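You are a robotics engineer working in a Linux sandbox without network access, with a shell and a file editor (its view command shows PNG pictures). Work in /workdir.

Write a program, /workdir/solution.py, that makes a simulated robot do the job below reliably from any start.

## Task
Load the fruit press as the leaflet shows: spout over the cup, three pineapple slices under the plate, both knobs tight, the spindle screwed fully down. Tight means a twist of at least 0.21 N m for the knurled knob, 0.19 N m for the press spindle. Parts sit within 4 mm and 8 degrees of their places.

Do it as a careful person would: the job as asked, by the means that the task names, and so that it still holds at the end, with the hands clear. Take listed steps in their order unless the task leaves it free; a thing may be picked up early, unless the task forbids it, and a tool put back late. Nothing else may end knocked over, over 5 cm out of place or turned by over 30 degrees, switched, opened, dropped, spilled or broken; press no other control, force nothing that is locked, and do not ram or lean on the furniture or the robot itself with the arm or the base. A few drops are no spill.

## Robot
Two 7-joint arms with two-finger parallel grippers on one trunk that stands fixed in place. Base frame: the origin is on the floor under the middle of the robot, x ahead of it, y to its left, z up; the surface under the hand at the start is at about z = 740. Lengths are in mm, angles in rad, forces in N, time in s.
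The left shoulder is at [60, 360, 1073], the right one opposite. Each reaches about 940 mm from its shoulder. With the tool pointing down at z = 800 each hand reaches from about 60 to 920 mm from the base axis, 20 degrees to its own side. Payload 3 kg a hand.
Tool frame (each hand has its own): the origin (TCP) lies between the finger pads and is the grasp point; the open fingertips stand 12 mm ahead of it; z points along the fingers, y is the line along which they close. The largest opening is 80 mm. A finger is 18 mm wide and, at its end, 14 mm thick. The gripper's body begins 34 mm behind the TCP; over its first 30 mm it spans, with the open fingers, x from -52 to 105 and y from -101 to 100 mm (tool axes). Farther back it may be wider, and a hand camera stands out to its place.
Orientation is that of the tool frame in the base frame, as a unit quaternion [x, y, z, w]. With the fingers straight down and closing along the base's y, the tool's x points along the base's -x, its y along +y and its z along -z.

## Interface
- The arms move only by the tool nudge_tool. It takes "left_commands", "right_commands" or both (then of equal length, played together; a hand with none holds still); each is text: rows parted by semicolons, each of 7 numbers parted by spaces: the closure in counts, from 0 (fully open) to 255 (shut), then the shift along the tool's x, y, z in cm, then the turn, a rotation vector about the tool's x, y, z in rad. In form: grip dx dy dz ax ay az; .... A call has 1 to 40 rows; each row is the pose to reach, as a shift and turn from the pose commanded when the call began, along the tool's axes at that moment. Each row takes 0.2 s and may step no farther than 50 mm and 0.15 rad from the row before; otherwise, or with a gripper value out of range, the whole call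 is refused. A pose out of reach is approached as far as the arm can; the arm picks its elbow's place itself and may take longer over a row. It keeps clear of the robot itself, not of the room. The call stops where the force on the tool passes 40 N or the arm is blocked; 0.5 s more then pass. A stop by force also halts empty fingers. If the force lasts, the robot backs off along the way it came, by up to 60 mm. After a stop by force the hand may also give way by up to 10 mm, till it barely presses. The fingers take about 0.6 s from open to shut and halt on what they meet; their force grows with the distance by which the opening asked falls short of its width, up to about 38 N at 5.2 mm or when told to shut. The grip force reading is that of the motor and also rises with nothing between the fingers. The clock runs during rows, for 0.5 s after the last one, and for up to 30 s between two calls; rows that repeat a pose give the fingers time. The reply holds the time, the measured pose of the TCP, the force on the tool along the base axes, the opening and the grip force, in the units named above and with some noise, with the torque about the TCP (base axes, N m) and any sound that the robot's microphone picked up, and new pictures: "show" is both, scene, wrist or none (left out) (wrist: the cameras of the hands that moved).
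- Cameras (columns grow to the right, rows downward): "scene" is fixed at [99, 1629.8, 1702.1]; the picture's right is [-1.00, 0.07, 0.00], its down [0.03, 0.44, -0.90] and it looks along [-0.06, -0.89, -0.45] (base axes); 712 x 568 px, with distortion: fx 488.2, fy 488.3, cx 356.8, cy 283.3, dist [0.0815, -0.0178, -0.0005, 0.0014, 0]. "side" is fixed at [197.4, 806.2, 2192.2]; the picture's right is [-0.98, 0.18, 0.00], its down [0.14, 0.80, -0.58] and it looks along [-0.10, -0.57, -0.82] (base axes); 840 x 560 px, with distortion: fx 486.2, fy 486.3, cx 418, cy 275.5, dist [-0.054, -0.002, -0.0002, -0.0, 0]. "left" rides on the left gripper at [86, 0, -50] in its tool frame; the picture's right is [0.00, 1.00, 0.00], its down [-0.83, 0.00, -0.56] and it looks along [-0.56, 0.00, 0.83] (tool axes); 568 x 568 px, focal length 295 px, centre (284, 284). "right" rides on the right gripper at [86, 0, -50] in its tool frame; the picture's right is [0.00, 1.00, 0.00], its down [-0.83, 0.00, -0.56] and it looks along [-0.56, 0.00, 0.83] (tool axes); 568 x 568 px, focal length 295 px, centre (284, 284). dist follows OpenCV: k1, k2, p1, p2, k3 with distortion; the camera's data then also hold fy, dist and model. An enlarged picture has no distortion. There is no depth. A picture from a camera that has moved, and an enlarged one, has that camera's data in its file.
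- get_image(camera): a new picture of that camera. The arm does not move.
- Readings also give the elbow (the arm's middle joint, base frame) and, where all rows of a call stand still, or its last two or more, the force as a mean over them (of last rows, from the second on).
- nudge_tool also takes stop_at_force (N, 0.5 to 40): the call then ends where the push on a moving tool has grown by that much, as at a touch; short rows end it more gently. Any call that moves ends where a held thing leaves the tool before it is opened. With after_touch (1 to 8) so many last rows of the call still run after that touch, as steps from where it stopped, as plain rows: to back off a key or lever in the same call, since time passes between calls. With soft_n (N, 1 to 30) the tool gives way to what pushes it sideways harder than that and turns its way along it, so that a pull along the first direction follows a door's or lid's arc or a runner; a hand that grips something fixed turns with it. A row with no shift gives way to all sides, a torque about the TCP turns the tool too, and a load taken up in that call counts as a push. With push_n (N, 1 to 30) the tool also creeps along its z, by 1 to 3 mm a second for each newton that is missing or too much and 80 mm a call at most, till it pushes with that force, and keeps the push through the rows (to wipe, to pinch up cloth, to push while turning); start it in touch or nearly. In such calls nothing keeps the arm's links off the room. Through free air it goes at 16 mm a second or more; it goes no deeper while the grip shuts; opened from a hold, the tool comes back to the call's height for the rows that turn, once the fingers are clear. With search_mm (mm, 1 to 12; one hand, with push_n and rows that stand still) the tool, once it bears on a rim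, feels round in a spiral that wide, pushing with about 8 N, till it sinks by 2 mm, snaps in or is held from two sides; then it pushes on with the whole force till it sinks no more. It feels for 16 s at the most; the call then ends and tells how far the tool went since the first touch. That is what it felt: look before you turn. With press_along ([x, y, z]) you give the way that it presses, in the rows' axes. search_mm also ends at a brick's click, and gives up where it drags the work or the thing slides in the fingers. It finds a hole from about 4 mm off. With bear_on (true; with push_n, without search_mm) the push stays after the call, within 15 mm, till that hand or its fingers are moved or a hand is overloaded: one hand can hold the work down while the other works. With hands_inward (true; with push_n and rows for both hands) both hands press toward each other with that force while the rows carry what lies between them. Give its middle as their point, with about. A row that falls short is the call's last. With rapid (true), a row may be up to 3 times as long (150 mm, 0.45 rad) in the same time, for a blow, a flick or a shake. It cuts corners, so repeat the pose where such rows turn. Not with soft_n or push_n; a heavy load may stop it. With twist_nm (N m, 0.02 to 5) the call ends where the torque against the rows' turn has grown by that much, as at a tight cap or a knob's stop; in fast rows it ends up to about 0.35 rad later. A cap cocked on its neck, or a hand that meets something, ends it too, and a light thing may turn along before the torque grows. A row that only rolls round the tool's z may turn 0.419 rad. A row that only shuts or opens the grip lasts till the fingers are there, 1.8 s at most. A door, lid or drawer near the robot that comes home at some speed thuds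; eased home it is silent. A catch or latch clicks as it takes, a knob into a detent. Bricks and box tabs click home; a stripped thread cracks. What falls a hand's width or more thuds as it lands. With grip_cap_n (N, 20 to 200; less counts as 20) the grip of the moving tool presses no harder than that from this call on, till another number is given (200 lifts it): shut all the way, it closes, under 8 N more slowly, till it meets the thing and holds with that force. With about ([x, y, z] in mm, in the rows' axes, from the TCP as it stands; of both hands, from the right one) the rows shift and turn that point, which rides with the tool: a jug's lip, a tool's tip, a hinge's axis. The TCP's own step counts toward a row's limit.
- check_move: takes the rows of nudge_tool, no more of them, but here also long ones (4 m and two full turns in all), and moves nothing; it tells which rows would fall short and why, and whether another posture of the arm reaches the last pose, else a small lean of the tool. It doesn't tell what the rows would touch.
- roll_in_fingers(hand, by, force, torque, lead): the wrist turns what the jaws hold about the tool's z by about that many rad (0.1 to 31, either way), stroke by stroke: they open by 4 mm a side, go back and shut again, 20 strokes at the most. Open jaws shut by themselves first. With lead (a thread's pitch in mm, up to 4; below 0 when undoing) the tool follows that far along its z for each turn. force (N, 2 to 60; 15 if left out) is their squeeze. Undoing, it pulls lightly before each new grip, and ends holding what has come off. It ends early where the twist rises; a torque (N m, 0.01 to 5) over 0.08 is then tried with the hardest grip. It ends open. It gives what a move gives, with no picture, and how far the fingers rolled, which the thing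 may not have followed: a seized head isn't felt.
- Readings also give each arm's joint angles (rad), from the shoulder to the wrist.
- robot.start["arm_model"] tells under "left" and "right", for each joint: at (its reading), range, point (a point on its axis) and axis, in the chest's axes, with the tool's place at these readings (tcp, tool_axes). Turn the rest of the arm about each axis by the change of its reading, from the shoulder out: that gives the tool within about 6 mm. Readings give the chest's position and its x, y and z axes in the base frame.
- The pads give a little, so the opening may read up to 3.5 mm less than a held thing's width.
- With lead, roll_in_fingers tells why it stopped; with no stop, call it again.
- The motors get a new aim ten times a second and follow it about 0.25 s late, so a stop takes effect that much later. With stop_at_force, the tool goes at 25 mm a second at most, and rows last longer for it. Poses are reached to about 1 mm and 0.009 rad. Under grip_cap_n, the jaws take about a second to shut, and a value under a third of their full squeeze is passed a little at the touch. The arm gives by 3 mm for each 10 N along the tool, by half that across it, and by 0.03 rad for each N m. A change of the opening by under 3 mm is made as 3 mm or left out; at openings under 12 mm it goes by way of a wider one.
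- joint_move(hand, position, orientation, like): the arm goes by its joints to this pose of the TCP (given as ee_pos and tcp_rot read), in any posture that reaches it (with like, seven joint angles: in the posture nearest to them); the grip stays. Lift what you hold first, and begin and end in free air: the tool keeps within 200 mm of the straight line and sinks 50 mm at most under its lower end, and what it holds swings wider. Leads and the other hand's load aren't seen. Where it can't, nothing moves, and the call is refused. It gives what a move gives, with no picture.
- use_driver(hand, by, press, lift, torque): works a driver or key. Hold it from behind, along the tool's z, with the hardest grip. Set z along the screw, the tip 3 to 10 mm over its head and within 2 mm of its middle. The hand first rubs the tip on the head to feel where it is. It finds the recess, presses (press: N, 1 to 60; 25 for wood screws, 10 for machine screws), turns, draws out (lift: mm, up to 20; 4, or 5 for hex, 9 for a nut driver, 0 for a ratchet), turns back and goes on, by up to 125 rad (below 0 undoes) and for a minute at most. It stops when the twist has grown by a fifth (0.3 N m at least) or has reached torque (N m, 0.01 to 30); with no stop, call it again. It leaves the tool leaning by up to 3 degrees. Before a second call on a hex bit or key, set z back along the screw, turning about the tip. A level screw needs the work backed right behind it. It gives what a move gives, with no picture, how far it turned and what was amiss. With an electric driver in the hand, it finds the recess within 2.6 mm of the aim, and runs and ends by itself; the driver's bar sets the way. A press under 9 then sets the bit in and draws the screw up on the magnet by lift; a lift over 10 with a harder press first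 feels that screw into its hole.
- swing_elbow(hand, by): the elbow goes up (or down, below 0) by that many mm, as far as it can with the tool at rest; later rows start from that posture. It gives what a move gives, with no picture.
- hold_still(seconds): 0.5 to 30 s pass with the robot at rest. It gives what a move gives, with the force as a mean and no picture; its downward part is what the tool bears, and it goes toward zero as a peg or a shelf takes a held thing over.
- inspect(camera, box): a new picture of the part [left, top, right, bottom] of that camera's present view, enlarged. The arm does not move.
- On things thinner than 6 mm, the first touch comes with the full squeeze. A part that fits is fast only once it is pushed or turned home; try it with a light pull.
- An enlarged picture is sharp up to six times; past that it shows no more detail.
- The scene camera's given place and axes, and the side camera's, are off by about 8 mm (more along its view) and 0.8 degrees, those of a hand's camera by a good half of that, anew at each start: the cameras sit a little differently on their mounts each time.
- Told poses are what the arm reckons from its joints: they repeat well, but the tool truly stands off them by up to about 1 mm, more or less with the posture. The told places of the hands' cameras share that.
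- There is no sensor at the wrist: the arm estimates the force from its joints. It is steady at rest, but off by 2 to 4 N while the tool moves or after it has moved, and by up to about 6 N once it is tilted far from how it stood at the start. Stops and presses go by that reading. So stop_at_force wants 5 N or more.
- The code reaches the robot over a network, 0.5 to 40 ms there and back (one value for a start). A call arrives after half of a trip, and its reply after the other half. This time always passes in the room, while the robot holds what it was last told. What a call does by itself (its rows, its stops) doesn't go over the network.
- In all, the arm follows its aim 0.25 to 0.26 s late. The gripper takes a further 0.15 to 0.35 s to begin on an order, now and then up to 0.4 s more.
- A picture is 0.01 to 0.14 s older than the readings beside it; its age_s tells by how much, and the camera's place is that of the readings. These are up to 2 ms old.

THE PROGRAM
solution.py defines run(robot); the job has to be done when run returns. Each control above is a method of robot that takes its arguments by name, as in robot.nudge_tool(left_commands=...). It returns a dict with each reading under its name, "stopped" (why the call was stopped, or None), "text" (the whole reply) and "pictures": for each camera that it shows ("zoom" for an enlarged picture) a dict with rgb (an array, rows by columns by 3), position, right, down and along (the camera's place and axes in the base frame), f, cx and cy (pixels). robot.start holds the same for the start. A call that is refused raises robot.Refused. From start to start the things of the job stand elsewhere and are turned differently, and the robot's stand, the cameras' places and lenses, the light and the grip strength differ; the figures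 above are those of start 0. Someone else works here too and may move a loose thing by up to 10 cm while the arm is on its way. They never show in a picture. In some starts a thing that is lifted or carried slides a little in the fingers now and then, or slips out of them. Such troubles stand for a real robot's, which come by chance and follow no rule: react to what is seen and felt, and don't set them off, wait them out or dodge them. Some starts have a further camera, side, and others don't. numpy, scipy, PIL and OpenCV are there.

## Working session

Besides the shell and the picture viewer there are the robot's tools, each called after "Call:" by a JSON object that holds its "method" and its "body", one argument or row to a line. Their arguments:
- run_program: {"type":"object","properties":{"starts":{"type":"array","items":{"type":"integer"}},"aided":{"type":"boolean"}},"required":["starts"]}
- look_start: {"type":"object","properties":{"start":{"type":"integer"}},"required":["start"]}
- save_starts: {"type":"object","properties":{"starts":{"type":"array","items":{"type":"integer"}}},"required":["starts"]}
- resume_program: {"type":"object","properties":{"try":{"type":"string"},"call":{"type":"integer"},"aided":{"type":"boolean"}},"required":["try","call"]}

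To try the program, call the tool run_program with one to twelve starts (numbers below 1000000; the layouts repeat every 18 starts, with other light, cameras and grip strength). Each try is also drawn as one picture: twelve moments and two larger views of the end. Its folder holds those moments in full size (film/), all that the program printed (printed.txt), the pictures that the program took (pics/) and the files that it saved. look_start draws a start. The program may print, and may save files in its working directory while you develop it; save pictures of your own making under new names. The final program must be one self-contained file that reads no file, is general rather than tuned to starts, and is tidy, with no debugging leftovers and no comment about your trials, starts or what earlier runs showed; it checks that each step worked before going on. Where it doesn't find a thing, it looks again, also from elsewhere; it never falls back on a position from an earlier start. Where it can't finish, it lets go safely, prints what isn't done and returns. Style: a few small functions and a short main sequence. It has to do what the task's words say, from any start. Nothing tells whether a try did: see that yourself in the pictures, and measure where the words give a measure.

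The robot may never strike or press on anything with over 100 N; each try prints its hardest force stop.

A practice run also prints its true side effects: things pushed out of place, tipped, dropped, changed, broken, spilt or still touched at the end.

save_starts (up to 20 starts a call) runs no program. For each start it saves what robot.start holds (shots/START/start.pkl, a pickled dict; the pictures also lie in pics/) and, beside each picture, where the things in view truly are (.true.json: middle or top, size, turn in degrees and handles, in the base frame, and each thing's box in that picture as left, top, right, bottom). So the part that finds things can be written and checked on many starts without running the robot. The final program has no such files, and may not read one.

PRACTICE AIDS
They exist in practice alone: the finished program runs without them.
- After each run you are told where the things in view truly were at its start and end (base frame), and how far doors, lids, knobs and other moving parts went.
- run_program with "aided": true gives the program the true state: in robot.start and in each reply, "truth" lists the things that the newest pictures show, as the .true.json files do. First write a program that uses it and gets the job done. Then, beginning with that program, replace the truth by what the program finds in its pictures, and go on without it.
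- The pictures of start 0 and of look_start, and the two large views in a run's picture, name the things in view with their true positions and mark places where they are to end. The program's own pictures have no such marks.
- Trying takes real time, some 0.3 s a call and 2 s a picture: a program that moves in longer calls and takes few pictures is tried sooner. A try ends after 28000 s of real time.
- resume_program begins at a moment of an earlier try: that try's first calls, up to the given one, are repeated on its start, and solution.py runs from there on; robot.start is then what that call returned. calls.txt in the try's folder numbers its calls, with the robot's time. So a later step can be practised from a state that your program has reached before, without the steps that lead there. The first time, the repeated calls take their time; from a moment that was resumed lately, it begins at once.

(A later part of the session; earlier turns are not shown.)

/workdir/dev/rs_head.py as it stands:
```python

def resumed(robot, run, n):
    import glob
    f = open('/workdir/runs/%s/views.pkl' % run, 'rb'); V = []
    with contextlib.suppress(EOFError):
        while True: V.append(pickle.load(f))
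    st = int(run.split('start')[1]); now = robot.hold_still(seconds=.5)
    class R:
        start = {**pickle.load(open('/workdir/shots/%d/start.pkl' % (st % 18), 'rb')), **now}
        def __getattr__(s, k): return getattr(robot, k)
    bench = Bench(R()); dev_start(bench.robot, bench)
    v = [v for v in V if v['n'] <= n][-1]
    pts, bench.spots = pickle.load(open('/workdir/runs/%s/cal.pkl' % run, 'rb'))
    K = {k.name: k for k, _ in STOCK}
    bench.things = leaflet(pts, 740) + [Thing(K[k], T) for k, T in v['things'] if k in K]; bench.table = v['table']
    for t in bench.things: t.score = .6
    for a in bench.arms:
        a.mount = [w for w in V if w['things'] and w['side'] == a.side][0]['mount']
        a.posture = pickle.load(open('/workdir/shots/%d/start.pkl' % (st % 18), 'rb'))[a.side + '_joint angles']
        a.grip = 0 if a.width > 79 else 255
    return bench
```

```bash
cd /workdir && sed -n 520,1010p solution.py
```

```text
def angle(a, b):
    """How differently two things of a kind are turned, as far as it can be seen."""
    between = inv(a.pose) @ b.pose
    return norm(rotvec(between)) if a.kind.period else tilt(between)


def alike(a, b):
    return norm(a.key - b.key) < 12 and angle(a, b) < 20


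def matches(views):
    """Features that two of the pictures share: the pictures' numbers and the rays in the camera's axes."""
    sift, features, pairs = cv2.SIFT_create(1500, contrastThreshold=.015, enable_precise_upscale=True), [], []
    for view in views:
        keys, marks = sift.detectAndCompute(cv2.cvtColor(view.rgb, cv2.COLOR_RGB2GRAY), None)
        features.append((np.array([[*(k.pt - view.centre) / view.f, 1] for k in keys]), marks))
    for i, j in itertools.combinations(range(len(views)), 2):
        for a, b in cv2.BFMatcher().knnMatch(features[i][1], features[j][1], k=2):
            rays = features[i][0][a.queryIdx], features[j][0][a.trainIdx]
            if a.distance < .72 * b.distance and norm(rays[0] - rays[1]) > .06:
                pairs.append((i, j, *rays))
    return map(np.array, zip(*pairs))


def pad_corner(views, side):
    """The outer corner of an open finger's black pad: a view, the corner's place, and its pixel there."""
    image = cv2.GaussianBlur(np.float32(np.median([v.rgb for v in views], 0)) ** .75, (0, 0), .7)
    view, known, steps = views[0], np.array([8.8, 49.2 * side, 9.6]), np.arange(-3.5, 3.5, .1)
    edges = [(side * Y, -Z), (Z, -side * Y)]

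    def light(places, along):
        spots = carry(view.tool, places[:, None] + np.arange(2, 7)[:, None] * along)
        return sample(image, view.pixels(spots)).mean((1, 2)) + 1

    places = known + np.roll(grid(np.zeros(3), 16, .5), 1, axis=1)
    contrasts = [light(places + across, along) / light(places - across, along) for across, along in edges]
    seen = places[np.min(contrasts, 0).argmax()]
    for across, along in edges * 2:
        rise = np.gradient(light(seen + steps[:, None] * across, along)).clip(0)
        seen = seen + across * np.average(steps, weights=rise ** 4 + 1e-12)
    return view, carry(view.tool, known), view.pixels(carry(view.tool, seen))


def calibrate(views):
    """Find how the hand cameras sit on their mounts, from the fingers and from features that they see
    from several poses. Gives the features' places."""
    i, j, first, second = matches(views)
    arms = list(dict.fromkeys(view.arm for view in views))
    corners = [pad_corner([v for v in views if v.arm is arm], side) for arm in arms for side in BOTH]

    def rays(x):
        for arm, m in zip(arms, x.reshape(-1, 6)):
            arm.mount = shift(m[:3] * 3) @ turn(m[3:], .4)
        T = np.array([view.pose for view in views])
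        a, b = np.einsum('nij,nj->ni', T[i, :3, :3], first), np.einsum('nij,nj->ni', T[j, :3, :3], second)
        return T[i, :3, 3], T[j, :3, 3] - T[i, :3, 3], a, b

    def misses(x):
        _, base, a, b = rays(x)
        na, nb = np.cross(base, a), np.cross(base, b)
        pads = [np.tile(view.pixels(place) - pixel, 100) for view, place, pixel in corners]
        return np.hstack([views[0].f * (na * b).sum(1) / np.sqrt((na * na + nb * nb).sum(1)), *pads, .3 * x])

    x = np.zeros(6 * len(arms))
    for scale in (10, 3, 1, .4):
        x = least_squares(misses, x, loss='cauchy', f_scale=scale).x
    start, base, a, b = rays(x)
    across = np.cross(a, b)
    places = start + a * ((np.cross(base, b) * across).sum(1) / (across * across).sum(1))[:, None]
    return places[(abs(misses(x)[:len(i)]) < 1) & (norm(across, axis=1) > .15)]


def leaflet(places, table):
    """The leaflet on its stand, as a slab through the features that lie in one leaning plane."""
    places, best = places[(places[:, 2] > table + 15) & (places[:, 2] < table + 400)], []
    for a, b, c in np.random.default_rng(0).choice(places, (2000 * (len(places) > 0), 3)):
        normal = unit(np.cross(b - a, c - a))
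        members = places[abs((places - a) @ normal) < 4]
        if .3 < abs(normal[2]) < .8 and len(members) > len(best):
            best = members
    if len(best) < 40:
        return []
    middle = np.median(best, 0)
    normal = np.linalg.svd(best - middle, full_matrices=False)[2][2]
    normal *= np.sign(normal[2])
    pose = shift(middle) @ turn(Z, bearing(normal)) @ turn(Y, np.degrees(np.arccos(normal[2])))
    local = carry(inv(pose), best)
    low, high = np.percentile(local[:, 1], (2, 98))
    spare = max((420 - high + low) / 2, 0) + 20
    foot = (table - middle[2]) / pose[2, 0]
    return [Thing(Kind('leaflet', [block(-40, 4, (foot - 340, foot), (low - spare, high + spare))]), pose)]


def bare_spots(views, middle):
    """Places on the table with no edges round them in any picture, and the room that each has."""
    spots = grid(middle, (300, 600), 10)
    busy, seen = np.ones((2, len(spots)))
    for view in views:
        shown = view.shows(spots)
        busy += shown * norm(view.field(2, spots), axis=1)
        seen += shown
    room = 10 * cv2.distanceTransform(np.pad(np.uint8(busy < .5 * seen).reshape(121, 61), 1), cv2.DIST_L2, 5)
    return np.c_[spots, room[1:-1, 1:-1].ravel()]


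# ---------------------------------------------------------------- arms

SPAN = 715          # from shoulder to wrist, a little short of where the elbow snaps through


class Arm:
    def __init__(self, robot, side):
        self.robot, self.side, self.sign = robot, side, 1 if side == 'left' else -1
        self.shoulder = np.add(robot.start['chest position'], robot.start['arm_model'][side]['point'][0])
        self.park = shift(400, 450 * self.sign, 1080) @ DOWN
        self.posture = robot.start[side + '_joint angles']
        self.mount, self.grip = np.eye(4), 0
        self.load = self.hold = None            # the thing in the fingers, and the tool's pose in its frame
        self.origin = None                      # the pose from which the load was taken
        self.seeming = None                     # the load's pose in the tool's frame, as the camera has it
        self.read(robot.start)

    def read(self, reply, goal=None):
        """Note the readings, and the commanded pose from which the next rows count."""
        self.pose = shift(reply[self.side + '_ee_pos'])
        self.pose[:3, :3] = Rotation.from_quat(reply[self.side + '_tcp_rot']).as_matrix()
        self.width, self.joints, self.aim = reply[self.side + '_width'], reply[self.side + '_joint angles'], self.pose
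        self.weight = -reply[self.side + '_contact_force'][2]
        if goal is not None and not reply['stopped']:
            miss = inv(goal) @ self.pose
            if norm(miss[:3, 3]) < 2.5 and norm(rotvec(miss)) < 1.5:
                self.aim = goal @ shift(miss[:3, 3] / 4) @ turn(rotvec(miss), 1 / 4)
        if self.load:
            self.load.pose = self.pose @ inv(self.hold)
        return reply['stopped']

    def wrist(self, T):
        """Roughly where the wrist joint stands with the tool at T (one pose or many)."""
        along = T[..., :3, 2]
        behind = T[..., :3, 3] - 207 * along
        return behind + 88 * unit(np.cross(along, np.cross(self.shoulder - behind, along)))

    def strain(self, T):
        """How awkward the poses are for this arm; infinite where they are out of its range."""
        out, z, x = T[..., :3, 3] - self.shoulder, T[..., :3, 2], T[..., :3, 0]
        flat = x[..., :2] - z[..., :2] * x[..., 2:] / (z[..., 2:] - 1.000001)
        heading = np.degrees(np.arctan2(-flat[..., 1], -flat[..., 0]) - np.arctan2(out[..., 1], out[..., 0]))
        heading = abs((heading + 45 * self.sign + 180) % 360 - 180)
        lean, wrist = np.degrees(np.arccos(-z[..., 2].clip(-1, 1))), self.wrist(T)
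        span = norm(wrist - self.shoulder, axis=-1)
        off_other_arm = norm(wrist[..., :2] - self.shoulder[:2] * [1, -1], axis=-1)
        cost = (heading / 90) ** 2 + (lean / 20) ** 2 + ((span - span.clip(330, 580)) / 50) ** 2
        return np.where((heading < 158) & (lean < 80) & (span < SPAN - 1) & (off_other_arm > 260), cost, np.inf)

    def angles(self, T):
        """Position, lean and heading, the heading counted within the wrist's range."""
        lean = swing(-Z, T[:3, 2])
        middle = bearing(T[:3, 3] - self.shoulder) - 45 * self.sign
        heading = bearing((turn(lean, -1) @ T @ DOWN)[:3, 0])
        return np.r_[T[:3, 3], lean, (heading - middle + 180) % 360 - 180 + middle]

    def within(self, T):
        """The pose, drawn toward the shoulder where it would overstretch the arm."""
        out = self.wrist(T) - self.shoulder
        excess = norm(out[:2]) - np.sqrt(max(SPAN ** 2 - out[2] ** 2, 0))
        return shift(-max(excess, 0) * unit(out[:2]), 0) @ T

    def path(self, poses, step, degrees):
        out = []
        for a, b in itertools.pairwise([self.angles(T) for T in [self.aim, *poses]]):
            turned = norm((b - a)[3:6]) + abs(b - a)[6]
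            n = int(max(norm((b - a)[:3]) / step, turned / degrees)) + 1
            out += [shift(v[:3]) @ turn(v[3:6], 1) @ turn(Z, v[6]) @ DOWN for v in np.linspace(a, b, n + 1)[1:]]
        return [self.within(T) for T in out]

    def rows(self, poses):
        rows, last = [], np.zeros(3)
        for T in poses:
            D = inv(self.aim) @ T
            w = np.radians(rotvec(D))
            last = min(w, w - 2 * np.pi * unit(w), key=lambda v: norm(v - last))
            rows.append('%d %.3f %.3f %.3f %.5f %.5f %.5f' % (self.grip, *D[:3, 3] / 10, *last))
        return {self.side + '_commands': ';'.join(rows)}

    def reaches(self, *poses):
        try:
            text = self.robot.check_move(**self.rows(self.path(poses, 400, 60)))['text']
            return 'every row is in reach' in text
        except self.robot.Refused:
            return False

    def move(self, *poses, step=45, **options):
        """Go through the poses; tells why the arm stopped early, if it did."""
        path = self.path(poses, step, 8)
        path.append(path[-1])
        for i in range(0, len(path), 40):
            part = path[i:i + 40]
            stopped = self.read(self.robot.nudge_tool(**self.rows(part), **options), part[-1])
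            if stopped:
                return stopped
            if norm((self.pose - part[-1])[:3, 3]) > 25:
                return 'the arm falls short'

    def go(self, *poses, **options):
        stopped = self.move(*poses, **options)
        if stopped:
            raise Retry(stopped)

    def lift(self, by):
        """Go straight up; a load that is stuck is given up, so that it doesn't drag the press along."""
        for part in (7, 5, by - 12) if self.load else (by,):
            self.go(shift(0, 0, part) @ self.aim, step=10)
            if self.load and self.weight > 12:
                self.load = None
                raise Retry('it is stuck')

    def lower(self, T, step):
        """Feel the way straight down to T; tells by how much the hand stopped short."""
        for force in (6, 10):
            if not self.move(T, step=step, stop_at_force=force) or self.pose[2, 3] < T[2, 3] + 2.5 or self.lost():
                break
        return self.pose[2, 3] - T[2, 3]

    def feel_round(self):
        """Press the load down and feel round for the way into its seat."""
        down = (-self.aim[2, :3]).round(4).tolist()
        self.read(self.robot.nudge_tool(**self.rows([self.aim] * 3), push_n=10, search_mm=3, press_along=down))

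    def lost(self):
        return self.load and not self.load.grip.holds(self.width, 5)

    def open_to(self, width, **options):
        self.grip = round(255 * (1 - min(width, 80) / 80))
        self.read(self.robot.nudge_tool(**self.rows([self.aim]), **options), self.aim)

    def cramped(self):
        """Whether the elbow has drifted far to a side or has snapped through."""
        return abs(self.joints[2]) > .7 or self.joints[3] < .5

    def unwind(self):
        """Take the parking pose in a posture like the one at the start."""
        place, quaternion = self.park[:3, 3].tolist(), Rotation.from_matrix(self.park[:3, :3]).as_quat().tolist()
        with contextlib.suppress(self.robot.Refused):
            self.read(self.robot.joint_move(hand=self.side, position=place, orientation=quaternion, like=self.posture))

    def twist(self, by, lead, torque):
        """Turn the screw between the fingers; tells whether it was stopped by that torque."""
        stopped = self.read(self.robot.roll_in_fingers(hand=self.side, by=by, lead=lead, torque=torque))
        self.grip = round(255 * (1 - self.width / 80))
        return 'torque' in (stopped or '')

    def look(self):
        view = View(self, self.robot.get_image(camera=self.side)['pictures'][self.side])
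        return view


# ---------------------------------------------------------------- the bench

# Lookout poses of the left hand (x, y, z, heading, lean); the right hand's are their mirror images.
LOOKOUTS = [(500, 400, 1060, 0, 20), (620, 420, 1020, -75, 5), (640, 300, 1020, 70, 25), (600, 200, 1040, 20, 38),
            (470, 120, 1000, -10, -12), (660, 60, 1010, -100, 22), (560, 40, 1000, 25, 10)]
MIDDLE, EXTENT = np.array([610., -50, 0]), (280, 650)       # the part of the table that they overlook
CLOSE, FAR, ALL_OVER = 80, 190, None                        # from how far off to look at a thing
SEARCHES = [(CLOSE, 150), (FAR, 220), (ALL_OVER, (370, 700))]       # ever wider, each with its reach
STOCK = [(FRAME, 1), (TRAY, 1), (BOARD, 1), (BAR, 1), (SLICE, 3), (PAN, 1), (SLEEVE, 1), (CUP, 1),
         (SPINDLE, 1), (KNOB, 2), (PLATE, 1)]


class Bench:
    """What stands on the table, and how the hands look at it and keep clear of it."""

    def __init__(self, robot):
        self.robot, self.arms = robot, [Arm(robot, 'left'), Arm(robot, 'right')]
        self.things, self.table, self.spots = [], 740, None
        self.room = 8                           # the gap between an open finger and what it is to take
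        self.doubted = []                       # things that may no longer be where they were seen
        self.seats = {}                         # the parts that are done, with their seats
        self.blocked = []                       # grasps that the hand could not get to

    def all(self, kind):
        return [t for t in self.things if t.kind is kind]

    def besides(self, thing):
        return [t for t in self.things if t is not thing]

    def place(self, seat):
        """The pose of a seat that is given in the frame's axes."""
        return level(self.all(FRAME)[0].pose @ seat)

    def distance(self, thing, seat):
        return norm((thing.pose - self.place(seat))[:3, 3])

    def under(self, thing, reach=0):
        """The place on the table to search round: the one under the thing, or for a search all over, the middle."""
        return (MIDDLE if np.ndim(reach) else thing.key * [1, 1, 0]) + self.table * Z

    def opening(self, thing):
        return min(thing.grip.width + 2 * self.room, 80)

    def on_frame(self, thing):
        frame, = self.all(FRAME)
        return bool(thing.kind.grips) and np.isfinite(frame.entry(thing.key[None], -Z)[0])

    def loose(self):
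        """The parts that still lie about."""
        loads = [arm.load for arm in self.arms]
        return [t for t in self.things if t.kind.grips and t not in loads and not self.on_frame(t)]

    def rise(self, arm, T, width=80, spare=0):
        """How far the hand at T has to be raised to clear all things. With room to spare, it and its load
        also clear any loose part wherever that may have been moved to."""
        things = self.besides(arm.load)
        points = np.vstack([np.zeros(3)] + [t.points for t in things])
        floor = max([self.table] + [t.points[:, 2].max() for t in (self.loose() if spare else [])])
        wrist = shift(arm.wrist(T)) @ turn(Z, bearing(arm.wrist(T) - arm.shoulder))
        movers = [(BODY, T, self.room / 2), (WRIST, wrist, self.room)]
        if width is not None:
            movers.append((hand(round(width)), T, self.room / 5))
        if spare and arm.load:
            movers.append((arm.load.kind, T @ inv(arm.hold), .6 * arm.load.kind.size * arm.load.grip.rough))
        need = 0
        for kind, pose, margin in movers:
            own = carry(pose, kind.points)
            gap = min(entry(things, own + 1000 * Z, -Z, margin + spare).min(),
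                      Thing(kind, pose).entry(points - 1000 * Z, Z, margin + spare).min())
            need = max(need, 1000 - gap, floor + margin + spare - own[:, 2].min())
        return need

    def cleared(self, arm, T, width=80, spare=0):
        return shift(0, 0, self.rise(arm, T, width, spare)) @ T

    def park(self, arm):
        if norm((arm.aim - arm.park)[:3, 3]) > 30:
            self.cross(arm, arm.park)
        if arm.cramped():
            arm.unwind()

    def make_way(self, arm=None):
        for other in self.arms:
            if other is not arm:
                self.park(other)

    def reaches(self, arm, *poses):
        self.make_way(arm)
        if arm.cramped() and not arm.load:
            self.park(arm)
        return arm.reaches(*poses)

    def cross(self, arm, T):
        """Go up, across at a height that is free, and down to T."""
        height = max(arm.aim[2, 3], T[2, 3])
        height += max(self.rise(arm, at_height(P, height), arm.width, 14) for P in [arm.aim, *arm.path([T], 35, 15)])
        corners = [at_height(P, height) for P in (arm.aim, T) if P[2, 3] < height - 1]
        arm.go(*[P for P in corners for _ in range(2)], T)

    def travel(self, arm, T):
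        self.make_way(arm)
        self.cross(arm, T)

    def above(self, arm, T):
        """Come to stand straight over T, no lower than the hand is now."""
        self.travel(arm, at_height(T, arm.aim[2, 3]))
        if norm((arm.pose - T)[:2, 3]) > 1:
            arm.go(at_height(T, arm.aim[2, 3]))
        if norm((arm.pose - T)[:2, 3]) > 2.5:
            arm.go(shift(0, 0, 30) @ T, step=5, stop_at_force=8)

    @contextlib.contextmanager
    def heading_for(self, grasp):
        """A grasp on the way to which something goes wrong is shunned from then on."""
        self.blocked.append(grasp)
        yield
        self.blocked.pop()

    def survey(self):
        views = []
        for arm in self.arms:
            arm.open_to(80)
            for x, y, z, heading, lean in LOOKOUTS:
                T = shift(x, y * arm.sign, z) @ turn(Z, heading * arm.sign) @ turn(Y, lean) @ DOWN
                if self.reaches(arm, T):
                    self.travel(arm, T)
                    views.append(arm.look())
        return views

    def take_stock(self):
        views = self.survey()
        self.things = leaflet(calibrate(views), self.table)
        self.spots = bare_spots(views, MIDDLE - 50 * X + self.table * Z)
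        for kind, count in STOCK:
            rests = kind.rests[:{KNOB: 4, SPINDLE: 3, PLATE: 2}.get(kind, 1)]
            found = search(kind, views, self.things, MIDDLE + self.table * Z, EXTENT, rests, count)
            found += [Thing(kind, shift(MIDDLE + self.table * Z)) for _ in range(count - len(found))]
            for thing in found:
                thing.settle()
                if kind is FRAME and thing.score > kind.least:
                    self.table = thing.pose[2, 3]
                if kind in (TRAY, BOARD):
                    thing.pose = at_height(thing.pose, self.table)
                    fit(thing, views, self.things, LYING, around=8)
            self.things += [t for t in found if kind not in (TRAY, BOARD) or t.score > kind.least]
        frame, = self.all(FRAME)
        self.locate_frame()
        for thing in self.besides(frame):
            thing.pose = shift(0, 0, frame.pose[2, 3] - self.table) @ thing.pose
        self.table = frame.pose[2, 3]

    def views_of(self, thing, distance):
        """Pictures of the thing from two sides, by the hand that sees it best."""
        if distance is ALL_OVER:
            return self.survey()
        points, options = thing.points[::3], []
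        for heading, lean in itertools.product(range(0, 360, 30), (-10, 10, 35)):
            T = shift(thing.key) @ turn(Z, heading) @ turn(Y, lean) @ DOWN @ shift(0, 0, -distance - thing.kind.size)
            ways = unit(carry(T, CAMERA) - points)
            facing = np.isinf(thing.entry(points, ways, -.4))
            hidden = np.isfinite(entry(self.besides(thing), points, ways, -.4))[facing]
            options += [(arm.strain(T) / 2 + 12 * hidden.mean(), arm, T, unit(ways.mean(0))) for arm in self.arms]
        views = []
        while options and len(views) < 2:
            options.sort(key=lambda option: option[0])
            cost, arm, T, way = options.pop(0)
            if np.isfinite(cost) and self.reaches(arm, T := self.cleared(arm, T, spare=16)):
                if arm.grip:
                    arm.open_to(80)
                self.travel(arm, T)
                views.append(arm.look())
                options = [(c + norm(rotvec(inv(T) @ P)) / 90, a, P, w) for c, a, P, w in options
                           if a is arm and w @ way < .92]
        return views

    def track_frame(self, views, reach):
        """Follow the frame, and with it the things that stand on it."""
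        frame, = self.all(FRAME)
        riders = [t for t in self.things if self.on_frame(t) and all(t is not arm.load for arm in self.arms)]
        others, old = [t for t in self.besides(frame) if t not in riders], level(frame.pose, FRAME.key)

        def carried(pose):
            return [Thing(t.kind, level(pose, FRAME.key) @ inv(old) @ t.pose) for t in riders]

        found = [Thing(FRAME, old)]
        if fit(found[0], views, others + riders, around=5) < FRAME.least + .1:
            prisms = [p.placed(inv(old) @ t.pose) for t in riders if tilt(t.pose) < 10 for p in t.kind.prisms]
            whole = Kind('loaded frame', FRAME.prisms + prisms, FRAME.key, period=360)
            for guess in search(whole, views, others, self.under(frame, reach), reach, whole.rests):
                found.append(Thing(FRAME, shift(guess.key - frame.key) @ old))
                home_in(found[-1], views, others + carried(found[-1].pose), 6, range(-180, 180, 5))
                fit(found[-1], views, others + carried(found[-1].pose))
        best = max(found, key=lambda t: t.score)
        frame.score = best.score
        if best.score >= FRAME.least:
            for rider, moved in zip(riders, carried(best.pose)):
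                rider.pose = moved.pose
            frame.pose = best.pose
        return best.score >= FRAME.least

    def locate_frame(self):
        frame, = self.all(FRAME)
        for distance, reach in SEARCHES:
            before = frame.key
            if self.track_frame(self.views_of(frame, distance), reach):
                in_place = distance is CLOSE and norm(frame.key - before) < 20
                if in_place or self.track_frame(self.views_of(frame, CLOSE), 120):
                    return frame.settle()
        raise Failed("can't find the press")

    def examine(self, thing, seat):
        """The best match close to where the thing is thought to be, and the pictures that show it."""
        kind, others, views = thing.kind, self.besides(thing), self.views_of(thing, CLOSE)
        found = [Thing(kind, thing.pose)]
        fit(found[0], views, others, around=5)
        if seat is not None and self.distance(thing, seat) < 25 and self.track_frame(views, 120):
            found.append(Thing(kind, self.place(seat)))
            found[1].score = fit(found[1], views, others, LYING, (1.5, 1, 1), around=5) + .1
        elif kind is KNOB:
            found += search(kind, views, others, self.under(thing), 10, kind.rests)
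        elif (fallen := abs(tilt(found[0].pose) - kind.rests[0]) > 5) or kind is BAR:
            found = [refine(found[0], views, others, self.table, fallen)]
        best = max(found, key=lambda t: t.score)
        return best, views

    def hunt(self, thing, views, reach):
        """Matches within reach of the thing's last place: first lying as it does on a table, then propped anyhow."""
        kind, others, middle, foot = thing.kind, self.besides(thing), self.under(thing, reach), self.under(thing)
        yield from search(kind, views, others, middle, reach, kind.rests, 2)
        yield from search(kind, views, others, foot, 150, ANYHOW, 2)

    def locate(self, thing, seat=None):
        """Find the thing from close by. Where it isn't plainly there, search ever wider and keep the best match."""
        last, least = Thing(thing.kind, thing.pose), thing.kind.least
        best, views = self.examine(thing, seat)
```

```bash
cd /workdir && sed -n 1010,1491p solution.py
```

```text
        best, views = self.examine(thing, seat)
        tried, sure = [best], least + .12
        for distance, reach in SEARCHES:
            if best.score >= sure:
                break
            thing.pose = last.pose
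            for guess in self.hunt(thing, views if distance is CLOSE else self.views_of(thing, distance), reach):
                stale = any(alike(guess, t) and guess.score < t.score + .1 for t in tried)
                if guess.score > max(least, best.score - .1) and not stale:
                    thing.pose = guess.pose
                    match, shown = self.examine(thing, seat)
                    tried, thing.pose = tried + [guess, match], last.pose
                    if match.score > best.score:
                        best, views = match, shown
                    if best.score >= least + .2:
                        break
            sure = least if alike(best, last) else least + .2
        if best.score < least:
            raise Failed("can't find the " + thing.kind.name)
        thing.pose, thing.score = best.pose, best.score
        thing.settle()
        self.notice(views, thing)

    def notice(self, views, known):
        """Doubt every loose part near the known one whose place looks empty, unless it often did so."""
        for thing in [t for t in self.loose() if 0 < norm(t.key - known.key) < 260 and t.alarms < 2]:
            others = self.besides(thing)
            in_view = np.mean([view.shows(thing.points[::3], others) for view in views]) > .3
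            if in_view and fit(Thing(thing.kind, thing.pose), views, others, FLAT, around=4) < .6 * thing.kind.least:
                self.doubted.append(thing)
                thing.alarms += 1

    def look_again(self, known):
        """Find the doubted things anew; one that stays hidden is searched for once more when its turn comes."""
        done = [known]
        while fresh := [t for t in self.doubted if t not in done]:
            done.append(fresh[0])
            with contextlib.suppress(Failed):
                self.locate(fresh[0], self.seats.get(fresh[0]))
        self.doubted = []

    def sight(self, arm, T):
        """Two pictures from either side of T: seen thus, the camera's errors are alike at every grasp and seat."""
        sides = [T @ shift(0, 32 * side, 0) for side in BOTH]
        height = max(self.cleared(arm, P, arm.width, 16)[2, 3] for P in (T, *sides))
        views = []
        for P in sorted(sides, key=lambda P: norm((P - arm.aim)[:3, 3])):
            self.travel(arm, at_height(P, height))
            views.append(arm.look())
        return views


# ---------------------------------------------------------------- planning

def holds(grip, leans):
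    """The tool's poses in a thing's frame."""
    return np.array([turn(Z, way) @ grip.pose @ turn(Z, flip) @ turn(Y, lean) @ DOWN
                     for way in grip.ways for flip in (0, 180) for lean in leans])


def easiest(bench, thing, arms, options, goals):
    """The least awkward arm, hold and goal with which the thing can be taken and put down, if there are any."""
    kind, grip, held, known = thing.kind, thing.grip, arms[0].load is thing, {}

    def checked(arm, T, width, slack):
        key = arm, width, *np.round(T.ravel(), 1)
        if key not in known:
            P = bench.cleared(arm, T, width)
            known[key] = P if P[2, 3] - T[2, 3] <= slack and bench.reaches(arm, shift(0, 0, 30) @ P, P) else None
        return known[key]

    def cost(arm, T, slack):
        lowest = (T[..., 2, :3] @ BODY.points[::7].T).min(-1) + T[..., 2, 3]
        return np.where(lowest + slack > bench.table, arm.strain(T), np.inf)

    slack, drop = grip.slack * (1.3 - bench.room / 10), 12 if grip.rough else 4 if kind is SLICE else 1.5
    costs = np.array([cost(arm, goals[:, None] @ options, slack + drop)
                      + (0 if held else cost(arm, thing.pose @ options, slack)) for arm in arms])
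    costs += 2 * (1 + options[:, 2, 2]) + 8 * (kind is PAN) * (options[:, 1, 0] > 0)
    for T in bench.blocked:
        costs += 11 * (norm((thing.pose @ options - T) * [50, 50, 50, 1], axis=(1, 2)) < 30)
    for index in np.argsort(costs, axis=None)[:(costs < 30).sum()]:
        a, g, h = np.unravel_index(index, costs.shape)
        arm = arms[a]
        grasp = arm.pose if held else checked(arm, thing.pose @ options[h], bench.opening(thing), slack)
        if grasp is not None:
            hold, load, arm.load = inv(thing.pose) @ grasp, arm.load, thing
            end = checked(arm, goals[g] @ hold, grip.release, drop)
            arm.load = load
            if end is not None:
                return arm, options[h], goals[g]


def plan(bench, thing, goals, grips, leans):
    """How to bring the thing to one of the goals, with as much room round the hand as there is."""
    carrier = [arm for arm in bench.arms if arm.load is thing]
    choices = itertools.product([thing.grip] if carrier else grips, (8, 5, 3))
    for thing.grip, bench.room in sorted(choices, key=lambda choice: choice[1] < 5):
        options = carrier[0].hold[None] if carrier else holds(thing.grip, leans)
        if way := easiest(bench, thing, carrier or bench.arms, options, np.array(goals)):
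            return way


def rough_grips(bench, thing):
    """Pinches from above wherever the thing, as it lies, has two fairly parallel sides and nothing else would
    come between the fingers; the most central first."""
    points, middle = thing.points, carry(thing.pose, thing.kind.middle)
    others = np.vstack([t.points for t in bench.besides(thing)])
    sites = sorted([middle, *points[::len(points) // 24]], key=lambda site: norm(site - middle))

    def between(T, points, reach, more=0):
        x, y, z = carry(inv(T), points).T
        return y[(abs(x) < 9 + more) & (abs(y) < reach) & (z > -12 - more)]

    for site in sites:
        poses = [shift(site + 3 * Z) @ turn(Z, way) for way in range(0, 180, 15)]
        spans = [between(T, points, 72) for T in poses]
        widths = np.array([np.ptp(span) if len(span) else np.inf for span in spans])
        steady = widths < np.minimum(np.roll(widths, 1), np.roll(widths, -1)) + 1.5
        for T, span, width in itertools.compress(zip(poses, spans, widths), steady):
            T = T @ shift(0, span.min() + width / 2, 0)
            parallel = np.ptp(between(T, points, 72, 4)) < min(width + 5, 72)
            if parallel and not len(between(T, others, width / 2 + 8, -2)):
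                yield Grip(inv(thing.pose) @ T, width, 3, [0], True)


def plan_aside(bench, thing):
    """A plan to put the thing on a bare spot in easy reach of both hands, as nearly upright as can be,
    and turned toward the way in which it goes on the frame."""
    kind, (frame,) = thing.kind, bench.all(FRAME)
    spots = bench.spots[bench.spots[:, 3] > min(kind.size + 25, bench.spots[:, 3].max() - 1)]
    points = np.vstack([t.points[::5] for t in bench.besides(thing)])
    room = np.minimum(spots[:, 3], norm(spots[:, None, :2] - points[:, :2], axis=2).min(1)).clip(0, kind.size + 90)
    spot = spots[(room - .15 * norm(spots[:, :2] - [480, -100], axis=1)).argmax()]

    def goals(T, headings):
        T = T @ shift(-kind.middle)
        foot = shift(spot[:2], bench.table - carry(T, kind.points)[:, 2].min())
        return [foot @ turn(Z, heading) @ T for heading in headings]

    for lean in kind.releases:
        headings = range(-60, 61, 15) if lean > 60 and not kind.period else range(0, 360, 15)
        if kind.period and not lean:
            headings = bearing(frame.pose[:3, 0]) + np.arange(-75, 76, 15)
        ends = goals(turn(kind.grips[0].pose[:3, 1], lean), headings)
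        if way := plan(bench, thing, ends, kind.grips, range(-180, 180, 10)):
            return way
    for share in (1, .7, .4, 0):
        righted = turn(swing(thing.pose[:3, 2], Z), share) @ shift(-thing.pose[:3, 3]) @ thing.pose
        ends = goals(righted, range(0, 360, 30))
        if way := plan(bench, thing, ends, rough_grips(bench, thing), range(-40, 41, 20)):
            return way


def lies_flat(bench, thing):
    """Whether all of the thing lies over one surface, at the tilt that it has there."""
    over = np.isfinite(entry(bench.besides(thing), thing.points, -Z))
    return over.all() == over.any() and abs(tilt(thing.pose) - thing.kind.rests[0]) < 4


def plan_seat(bench, thing, goal):
    """A plan to seat the thing, in a hold that suits its fit and lets the camera see it go in."""
    if thing.kind is SPINDLE and not lies_flat(bench, thing):
        return None                             # propped up, its tilt is too unsure to aim its tip
    goals = [goal @ turn(Z, a) for a in range(0, 1 if thing.kind.period else 360, 15)]
    leans = {KNOB: range(-20, 21, 10), SPINDLE: range(-50, 1, 10)}.get(thing.kind, range(-40, 41, 10))
    return plan(bench, thing, goals, thing.kind.grips[:1], leans)


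# ---------------------------------------------------------------- handling

def take(bench, arm, thing, hold):
    """Bring the open fingers down round the thing and shut them."""
    width, before = bench.opening(thing), thing.key
    with bench.heading_for(thing.pose @ hold):
        views = bench.sight(arm, shift(0, 0, 55) @ thing.pose @ hold)
    seen = Thing(thing.kind, thing.pose)
    fit(seen, views, bench.besides(thing), FLAT, around=5)
    if seen.score < thing.kind.least - .1 or norm(seen.key - before) > 7:
        raise Retry('it is not where it was')
    bench.notice(views, thing)
    if bench.doubted:
        raise Retry('something near it has been moved')
    thing.pose = seen.pose if thing.kind.period else shift(seen.key - before) @ thing.pose
    grasp = bench.cleared(arm, thing.pose @ hold, width)
    arm.open_to(width)
    with bench.heading_for(grasp):
        bench.above(arm, grasp)
        if arm.lower(grasp, 4) > 2.5 or norm((arm.pose - grasp)[:3, 3]) > 4:
            raise Retry('something is in the way')
    arm.open_to(0, grip_cap_n=20 if thing.kind is SLICE else 200)
    if not thing.grip.holds(arm.width, 4):
        raise Retry('the fingers missed it')


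def pick(bench, arm, thing, hold):
    take(bench, arm, thing, hold)
    centred = (inv(arm.pose) @ thing.pose @ hold)[:3, 3] * [1, 0, 1]
    arm.origin, arm.load, arm.hold = thing.pose, thing, hold @ shift(-centred)
    arm.seeming = inv(arm.pose) @ in_fingers(arm, arm.look(), arm.pose @ inv(arm.hold), (0,)).pose
    arm.lift(40)


def in_fingers(arm, view, pose, drops):
    """The load as the picture has it, free to have slid down and swung between the fingers. It is hardly let move
    sideways, as one picture tells little about its distance."""
    found = [Thing(arm.load.kind, shift(0, 0, -drop) @ pose) for drop in drops]
    plumb = turn(swing(arm.pose[:3, 2], -Z), 1) @ arm.pose
    for t in found:
        fit(t, [view], [], (1, .5, 4, 1, 8, .5), (4, 3, 2, 1.4, 1, 1), axes=plumb[:3, :3])
    return max(found, key=lambda t: t.score)


def check_hold(arm, view):
    """Follow the load where it has moved in the fingers; tells whether it has plainly done so."""
    if arm.lost():
        raise Retry('it slipped out')
    same = Thing(arm.load.kind, arm.pose @ arm.seeming)
    best = in_fingers(arm, view, same.pose, (0, 4, 8, 12, 16))
    fit(same, [view], [], (.2,) * 6, (1, 1))
    if best.score > same.score + .06:
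        arm.load.pose = best.pose @ inv(arm.seeming) @ inv(arm.hold)
        arm.seeming, arm.hold = inv(arm.pose) @ best.pose, inv(arm.load.pose) @ arm.pose
    return same.score < max(best.score / 2, .15)


def let_go(arm):
    thing, arm.load = arm.load, None
    arm.open_to(thing.grip.release)
    arm.lift(45)


def set_down(bench, arm, goal):
    bench.travel(arm, bench.cleared(arm, shift(0, 0, 30) @ goal @ arm.hold, arm.width, 16))
    check_hold(arm, arm.look())
    arm.lower(bench.cleared(arm, goal @ arm.hold, arm.load.grip.release), 2.5)
    let_go(arm)


def seat_in(bench, views, thing, seat):
    """The seat's pose in these pictures: by the part that takes the thing where that shows, else by the frame."""
    frame, = bench.all(FRAME)
    for guide in bench.all({SLICE: SLEEVE, PLATE: SLEEVE, SPINDLE: BAR}.get(thing.kind)):
        seen = Thing(guide.kind, level(guide.pose))
        if fit(seen, views, bench.besides(guide), FLAT, around=3) > guide.kind.least:
            return shift((seen.pose - bench.place(seat))[:2, 3], 0) @ bench.place(seat)
    in_view = views[-1].shows(frame.points, [thing]).mean() > .15
    if in_view and not bench.track_frame(views, 120) and frame.alarms < 2:
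        frame.alarms += 1
        raise Retry('the press is not where it was')
    return bench.place(seat)


def put(bench, arm, seat):
    """Lower the load into its seat, given in the frame's axes."""
    thing = arm.load
    for _ in range(3):
        views = bench.sight(arm, shift(0, 0, 35) @ bench.place(seat) @ arm.hold)
        check_hold(arm, views[-1])
        goal = seat_in(bench, views, thing, seat)
        T = bench.cleared(arm, goal @ arm.hold, thing.grip.release)
        bench.above(arm, T)
        arm.lower(shift(0, 0, 30) @ T, 5)
        short = arm.lower(shift(0, 0, -1) @ T, 2) - 1
        if short > 3 and not arm.lost() and thing.kind is not SLICE:
            arm.feel_round()
            if check_hold(arm, arm.look()):
                arm.lift(45)
                raise Retry('it gave way in the fingers')
            short = arm.pose[2, 3] - T[2, 3]
        if arm.lost():
            raise Retry('it slipped out')
        if short <= 3:
            return let_go(arm)
        arm.lift(45)
    raise Retry("it doesn't go in")


def recover(bench):
    """Bring the hands into a clear state: empty, open and raised."""
    for arm in bench.arms:
        if arm.load:
            arm.read(bench.robot.hold_still(seconds=1.5), arm.aim)
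            if arm.lost():
                arm.load = None
                bench.doubted += [t for t in bench.seats if t.kind in (CUP, PAN)]       # it may have fallen on them
        if arm.load:
            way = plan_aside(bench, arm.load)
            set_down(bench, arm, way[2] if way else arm.origin)
        elif arm.grip:
            arm.open_to(max(80 - arm.grip / 255 * 80, arm.width + 7))
            arm.lift(45)


def from_above(bench, point, width, headings=range(0, 360, 15)):
    """The arm and pose for working straight down at that point, if there are any."""
    poses = np.array([shift(point) @ turn(Z, heading) @ DOWN for heading in headings])
    for cost, a, i in sorted((c, a, i) for a, arm in enumerate(bench.arms) for i, c in enumerate(arm.strain(poses))):
        arm = bench.arms[a]
        if np.isfinite(cost) and bench.rise(arm, poses[i], width) < 1 and bench.reaches(arm, poses[i]):
            return arm, poses[i]


def centre_slice(bench, thing, seat):
    """Drag a slice that lies to one side of the sleeve to the middle, with the shut fingertips."""
    for _ in range(3):
        by = (bench.place(seat) - thing.pose)[:3, 3] * [1, 1, 0]
        way = norm(by) > 1.5 and from_above(bench, thing.key + by / 2 + 12 * Z, None)
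        if not way:
            return
        arm, T = way
        bench.travel(arm, bench.cleared(arm, shift(-by / 2) @ T, arm.width, 16))
        arm.open_to(0, grip_cap_n=20)
        arm.lower(shift(6 * Z - by / 2) @ T, 5)
        arm.move(shift(-3 * Z - by / 2) @ T, step=1.5, stop_at_force=5)
        arm.move(shift(by) @ arm.pose, step=1)
        arm.lift(70)
        thing.pose = shift(by) @ thing.pose
        bench.locate(thing, seat)


def topple(bench, thing, foot, radius):
    """Lay a thing that stands on its edge flat on that place, with the shut fingertips that high on its top face."""
    kind, facing, path = thing.kind, unit(thing.pose[:3, 2] * [1, 1, 0]), []
    spot = kind.points[:, 2].max() * Z + radius * unit(thing.pose[2, :3] * [1, 1, 0])
    start, off = shift(-thing.pose[:3, 3]) @ thing.pose, (carry(thing.pose, kind.middle) - foot)[:2]
    for share in np.linspace(0, 1, 8):
        T = turn(swing(start[:3, 2], Z), share) @ start @ shift(-kind.middle)
        T = shift(foot + [*(1 - share) * off, -carry(T, kind.points)[:, 2].min()]) @ T
        path.append(carry(T, spot) + 9 * facing + 12 * Z)
    way = from_above(bench, path[-1], None, bearing(facing) + np.array([0, 180, -20, 20, 160, 200]))
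    if not way:
        raise Failed('no hand reaches down on the ' + kind.name)
    arm, end = way
    path = [shift(point - path[-1]) @ end for point in [path[0] + 4 * facing, *path]]
    bench.travel(arm, bench.cleared(arm, path[0], arm.width, 16))
    arm.open_to(0, grip_cap_n=20)
    arm.lower(path[0], 5)
    arm.move(*path[1:], step=1.5, stop_at_force=7)
    arm.lift(70)
    thing.pose = T


def lay_flat(bench, thing, seat):
    """Topple a slice that is on edge in the sleeve, or the crossbar on its side on the bare table; tells if it did."""
    points, goal = thing.points, bench.place(seat)[:3, 3]
    foot, alone = points[points[:, 2].argmin()] - goal, np.isinf(entry(bench.besides(thing), points, -Z, 35)).all()
    if thing.kind is SLICE and norm(foot[:2]) < 34 and abs(foot[2]) < 7:
        topple(bench, thing, goal, 21)
    elif thing.kind is BAR and abs(thing.pose[2, 1]) > .9 and alone:
        topple(bench, thing, at_height(thing.pose, bench.table)[:3, 3] - 14 * thing.pose[:3, 2] * [1, 1, 0], 10)
    else:
        return False
    return True


def seated(bench, thing, seat):
    off = inv(bench.place(seat)) @ thing.pose
    miss = carry(off, thing.kind.key) - thing.kind.key
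    turned = norm(rotvec(off)) if thing.kind.period else tilt(off)
    across, height, degrees = {SLICE: (8, 5, 12), KNOB: (8, 3.5, 12), SPINDLE: (9, 3.5, 7)}.get(thing.kind, (5, 3, 5))
    return norm(miss[:2]) < across and abs(miss[2]) < height and turned < degrees


def attempts(bench, name, step):
    """Repeat a step till it tells that it is done. After a mishap, clear up and look at all that lies near."""
    tidy = True
    for _ in range(14):
        try:
            if not tidy:
                recover(bench)
            tidy = True
            if bench.all(FRAME)[0].score < FRAME.least:
                bench.locate_frame()
            if step():
                return
        except Retry as why:
            print('%s: %s; trying again' % (name, why))
            hand_at = max(bench.arms, key=lambda arm: norm((arm.pose - arm.park)[:3, 3])).pose[:2, 3]
            bench.doubted += [t for t in bench.loose() if norm(t.key[:2] - hand_at) < 230]
            tidy = False
    raise Failed('the %s is not in place' % name)


def install(bench, thing, seat):
    """Get the thing into its seat, by way of the table where it has to be turned over or change hands."""
    kind, (frame,) = thing.kind, bench.all(FRAME)
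    release = at_height(seat, 122) if kind is SLICE else seat

    def step():
        bench.locate(thing, seat)
        if seated(bench, thing, seat):
            if kind is SLICE:
                centre_slice(bench, thing, seat)
            bench.seats[thing] = seat
            return True
        bench.look_again(thing)
        if lay_flat(bench, thing, seat):
            return False
        astray = [t for t, at in bench.seats.items() if t.kind in (CUP, PAN) and bench.distance(t, at) > 12]
        if astray and astray != list(bench.seats)[-1:]:
            raise Failed('the %s has been knocked out of its place' % astray[0].kind.name)
        if astray and np.isinf(frame.entry(thing.points, -Z, 5)).all():
            return install(bench, astray[0], bench.seats.pop(astray[0]))
        direct = not astray and plan_seat(bench, thing, bench.place(release))
        way = direct or plan_aside(bench, thing)
        if not way:
            raise Failed('there is no way to take the ' + kind.name)
        arm, hold, goal = way
        local = inv(frame.pose) @ goal
        pick(bench, arm, thing, hold)
        if direct:
            put(bench, arm, local)
            thing.pose = bench.place(seat)
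        else:
            set_down(bench, arm, goal)

    attempts(bench, kind.name, step)


def screw(bench, thing, lead):
    """Turn a part that stands on its thread; tells whether it got tight."""
    kind = thing.kind
    bench.look_again(thing)
    thing.pose, thing.grip, bench.room = level(thing.pose, kind.key), kind.grips[0], 6
    way = from_above(bench, (thing.pose @ thing.grip.pose)[:3, 3] + 6 * Z, bench.opening(thing))
    if not way:
        raise Failed('no hand reaches down on the ' + kind.name)
    arm, T = way
    take(bench, arm, thing, inv(thing.pose) @ T)
    before = arm.pose[2, 3]
    tight = any(arm.twist(by, lead, torque) for by, torque in ((20, .27), (20, .27), (12, .27), (4, .24)))
    tight = tight and arm.width < thing.grip.width + 22         # else the fingers caught on something beside it
    tight = tight and (arm.twist(1, lead, .36) or arm.twist(2, lead, .24))
    thing.pose = shift(0, 0, arm.pose[2, 3] - before) @ thing.pose
    arm.lift(45)
    return tight


def fasten(bench, thing, seat, travel, lead):
    """Stand a part on its thread, that far over its seat, and screw it down tight."""

    def step():
        bench.locate(thing, seat)
        if bench.distance(thing, seat) > travel + 10:
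            install(bench, thing, shift(0, 0, travel) @ seat)
        tight = screw(bench, thing, lead)
        bench.locate(thing, seat)
        return tight and seated(bench, thing, seat)

    attempts(bench, thing.kind.name, step)


def load_press(bench, todo):
    bench.take_stock()
    frame, = bench.all(FRAME)
    by_distance = lambda kind: sorted(bench.all(kind), key=lambda t: norm(t.key - frame.key))
    for kind, seat in (CUP, shift(0, -92, 12)), (PAN, shift(0, 0, 56)), (SLEEVE, shift(0, 0, 60)):
        install(bench, *bench.all(kind), seat)
        todo.pop(0)
    for layer, thing in enumerate(by_distance(SLICE)):
        install(bench, thing, shift(0, 0, 64 + 17 * layer))
    todo.pop(0)
    for kind, seat in (PLATE, shift(0, 0, 115)), (BAR, shift(0, 0, 152)):
        install(bench, *bench.all(kind), seat)
        todo.pop(0)
    for side, thing in zip(BOTH, by_distance(KNOB)):
        fasten(bench, thing, shift(68 * side, 0, 166), 7, 1.25)
    todo.pop(0)
    fasten(bench, *bench.all(SPINDLE), shift(0, 0, 139.5), 12, 2)
    todo.pop(0)


def run(robot):
    bench, todo = Bench(robot), ['cup', 'pan', 'sleeve', 'slices', 'plate', 'crossbar', 'knobs', 'spindle']
    try:
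        load_press(bench, todo)
    except Exception as why:
        print('Stopped: %s. Not done: %s.' % (why, ', '.join(todo)))
    for clear_up in (recover, Bench.make_way):
        with contextlib.suppress(Retry, robot.Refused):
            clear_up(bench)
```

```bash
cd /workdir && ls runs | tail -20 && ls runs/053_start169 && cat runs/053_start169/printed.txt | tail -20 && tail -60 runs/053_start169/calls.txt | cut -c1-200 && cat dev/rs.sh && cat src/f_dev* && cat dev/rb.py
```

```text
047_start155
048_start154
049_start154
050_start154
051_start154
052_start154
052_start156
052_start157
052_start158
052_start159
052_start160
052_start161
053_start162
053_start163
053_start164
053_start165
053_start166
053_start167
053_start168
053_start169
calls.txt
film
film.png
pics
printed.txt
solution.py
plate: stopped in row 4 (right hand): the held thing left the tool; the commanded pose is now the measured one; trying again
spindle: stopped in row 3 (right hand): the held thing left the tool; the commanded pose is now the measured one; trying again
Stopped: there is no way to take the spindle. Not done: spindle.
696 1370.8 s nudge_tool
697 1370.8 s check_move
698 1372.5 s nudge_tool
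699 1372.5 s get_image
700 1372.5 s check_move
701 1376.1 s nudge_tool
702 1376.1 s get_image
703 1376.2 s check_move
704 1381.4 s nudge_tool
705 1381.4 s get_image
706 1381.4 s check_move
707 1384.6 s nudge_tool
708 1384.6 s get_image
709 1384.6 s check_move
710 1387.8 s nudge_tool
711 1387.8 s get_image
712 1387.8 s check_move
713 1392.1 s nudge_tool
714 1392.1 s get_image
715 1392.1 s check_move
716 1397.5 s nudge_tool
717 1397.5 s get_image
718 1398.2 s nudge_tool
719 1401.7 s nudge_tool
720 1401.7 s check_move
721 1403.5 s nudge_tool
722 1403.5 s get_image
723 1403.5 s check_move
724 1407.1 s nudge_tool
725 1407.1 s get_image
726 1407.1 s check_move
727 1412.5 s nudge_tool
728 1412.5 s get_image
729 1412.5 s check_move
730 1415.9 s nudge_tool
731 1415.9 s get_image
732 1416.0 s check_move
733 1419.4 s nudge_tool
734 1419.4 s get_image
735 1419.4 s check_move
736 1423.8 s nudge_tool
737 1423.8 s get_image
738 1423.8 s check_move
739 1429.5 s nudge_tool
740 1429.5 s get_image
741 1459.5 s check_move
742 1465.6 s nudge_tool
743 1465.6 s get_image
744 1465.7 s check_move
745 1468.5 s nudge_tool
746 1468.5 s get_image
747 1473.8 s nudge_tool
748 1473.8 s check_move
749 1479.9 s nudge_tool
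750 1479.9 s get_image
751 1486.0 s nudge_tool
752 1486.0 s check_move
753 1493.6 s nudge_tool
754 1493.6 s get_image
755 1510.7 s nudge_tool
#!/bin/sh
# rs.sh FILE : solution.py = dev build + resume harness + FILE (defines run)
cd /workdir; cat src/[a-f]_*.py dev/rs_head.py dev/$1 > solution.py; python3 -c "import solution" && echo built


import pickle, time  # dev
DEV = {}  # dev
np.set_printoptions(precision=1, suppress=True, linewidth=200)  # dev
def dev_start(robot, bench):  # dev
    DEV.update(bench=bench, t=0, n=0, truth=[], t0=time.time())  # dev
    class Spy:  # dev
        def __getattr__(s, name):  # dev
            f = getattr(robot, name)  # dev
            if name in ('start', 'Refused'): return f  # dev
            def g(**k):  # dev
                DEV['n'] += 1  # dev
                r = f(**k)  # dev
                DEV['last'] = r; DEV['t'] = r.get('time', DEV['t']); DEV['truth'] = r.get('truth') or DEV['truth']  # dev
                if r.get('stopped') or r.get('sound'): open('texts.txt', 'a').write('%d %s\n' % (DEV['n'], r['text']))  # dev
                return r  # dev
            return g  # dev
    bench.robot = Spy()  # dev
    for a in bench.arms: a.robot = bench.robot  # dev
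def log(*a):  # dev
    print('%4d %4.0f' % (DEV.get('n', 0), DEV.get('t', 0)), *a, file=open('log.txt', 'a') if 'n' in DEV else None)  # dev
def said(t):  # dev
    s = '%s %.2f %s t%.1f' % (t.kind.name, t.score, t.key, tilt(t.pose))  # dev
    m = carry(t.pose, t.kind.middle)  # dev
    tr = [x for x in DEV.get('truth', []) if t.kind.name in x['name']]  # dev
    if tr:  # dev
        x = min(tr, key=lambda x: norm(m - x['centre']))  # dev
        s += ' [err %s t%d]' % (m - x['centre'], x['tilt'])  # dev
    return s  # dev
def delta(arm, a, b):  # dev
    R = arm.pose[:3, :3]  # dev
    return np.r_[(a.key - b.key) @ R, rotvec(a.pose @ inv(b.pose)) @ R]  # dev
def keep(v):  # dev
    b = DEV['bench']  # dev
    pickle.dump(dict(n=DEV['n'], side=v.arm.side, pose=v.tool, width=v.width, told=v.told, f=v.f, centre=v.centre, mount=v.arm.mount, table=b.table, truth=DEV['truth'],  # dev
        load=b.things.index(v.arm.load) if v.arm.load else None, things=[(t.kind.name, t.pose) for t in b.things]), open('views.pkl', 'ab'))  # dev
def trace(arm, goal):  # dev
    if 'n' in DEV: print(DEV['n'], arm.side, arm.angles(arm.pose), arm.joints, arm.width, DEV['last'].get(arm.side + '_contact_force'), 'miss %.1f' % norm((goal - arm.pose)[:3, 3]) if goal is not None else '', file=open('trace.txt', 'a'))  # dev
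DROPS = 0  # dev
def mishap(bench, arm, seat):  # dev
    import os  # dev
    rng = DEV.setdefault('rng', np.random.default_rng(int(sum(bench.robot.start['left_ee_pos']) * 10)))  # dev
    t = arm.load  # dev
    if not DROPS or hasattr(t, 'dropped'): return  # dev
    t.dropped = 1  # dev
    if rng.random() > {SLICE: .3, KNOB: .4}.get(t.kind, .6): return  # dev
    T = bench.cleared(arm, shift(0, 0, 35) @ bench.place(seat) @ arm.hold @ shift(0, 32, 0), arm.width, 16)  # dev
    path = arm.path([T], 10, 5); f = rng.uniform(.2, 1.1); P = path[min(int(f * len(path)), len(path) - 1)]  # dev
    bench.travel(arm, bench.cleared(arm, at_height(P, T[2, 3]), arm.width, 16))  # dev
    arm.open_to(80); arm.open_to(0); log('DROP', t.kind.name, '%.2f' % f, arm.pose[:3, 3])  # dev
    raise Retry('test drop')  # dev
from rv import *
class R:
    class Refused(Exception): pass
    def __init__(s,st): s.start=pickle.load(open(f'/workdir/shots/{st%18}/start.pkl','rb'))
def rebuild(run,n):
    V=rviews(run); st=int(run.split('start')[1]); b=Bench(R(st)); p=f'/workdir/runs/{run}/cal.pkl'
    if not os.path.exists(p):
        S=[px(v) for v in V if not v.d['things']]; A={s:fake(s) for s in('left','right')}
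        for v in S: v.arm=A[v.d['side']]
        pts=calibrate(S); pickle.dump((pts,bare_spots(S,np.array([560,-50,740.]))),open(p,'wb'))
    pts,b.spots=pickle.load(open(p,'rb')); v=[v for v in V if v.n<=n][-1]
    b.things=leaflet(pts,740)+v.things; b.table=v.d['table']; b.reaches=lambda *a:True
    return b,V
def why(b,arm,T,width):
    out=[]
    for kind,pose,margin in [(hand(round(width)),T,b.room/5),(BODY,T,b.room/2),(WRIST,shift(arm.wrist(T)),b.room)]:
        own=carry(pose,kind.points); best=(b.table+margin-own[:,2].min(),'table')
        for t in b.things:
            g=min(t.entry(own+1000*Z,-Z,margin).min(),Thing(kind,pose).entry(carry(t.pose,t.kind.points)-1000*Z,Z,margin).min())
            best=max(best,(1000-g,t.kind.name))
        if best[0]>0: out.append('%s/%s %.1f'%(kind.name[:4],best[1][:6],best[0]))
    return out
```

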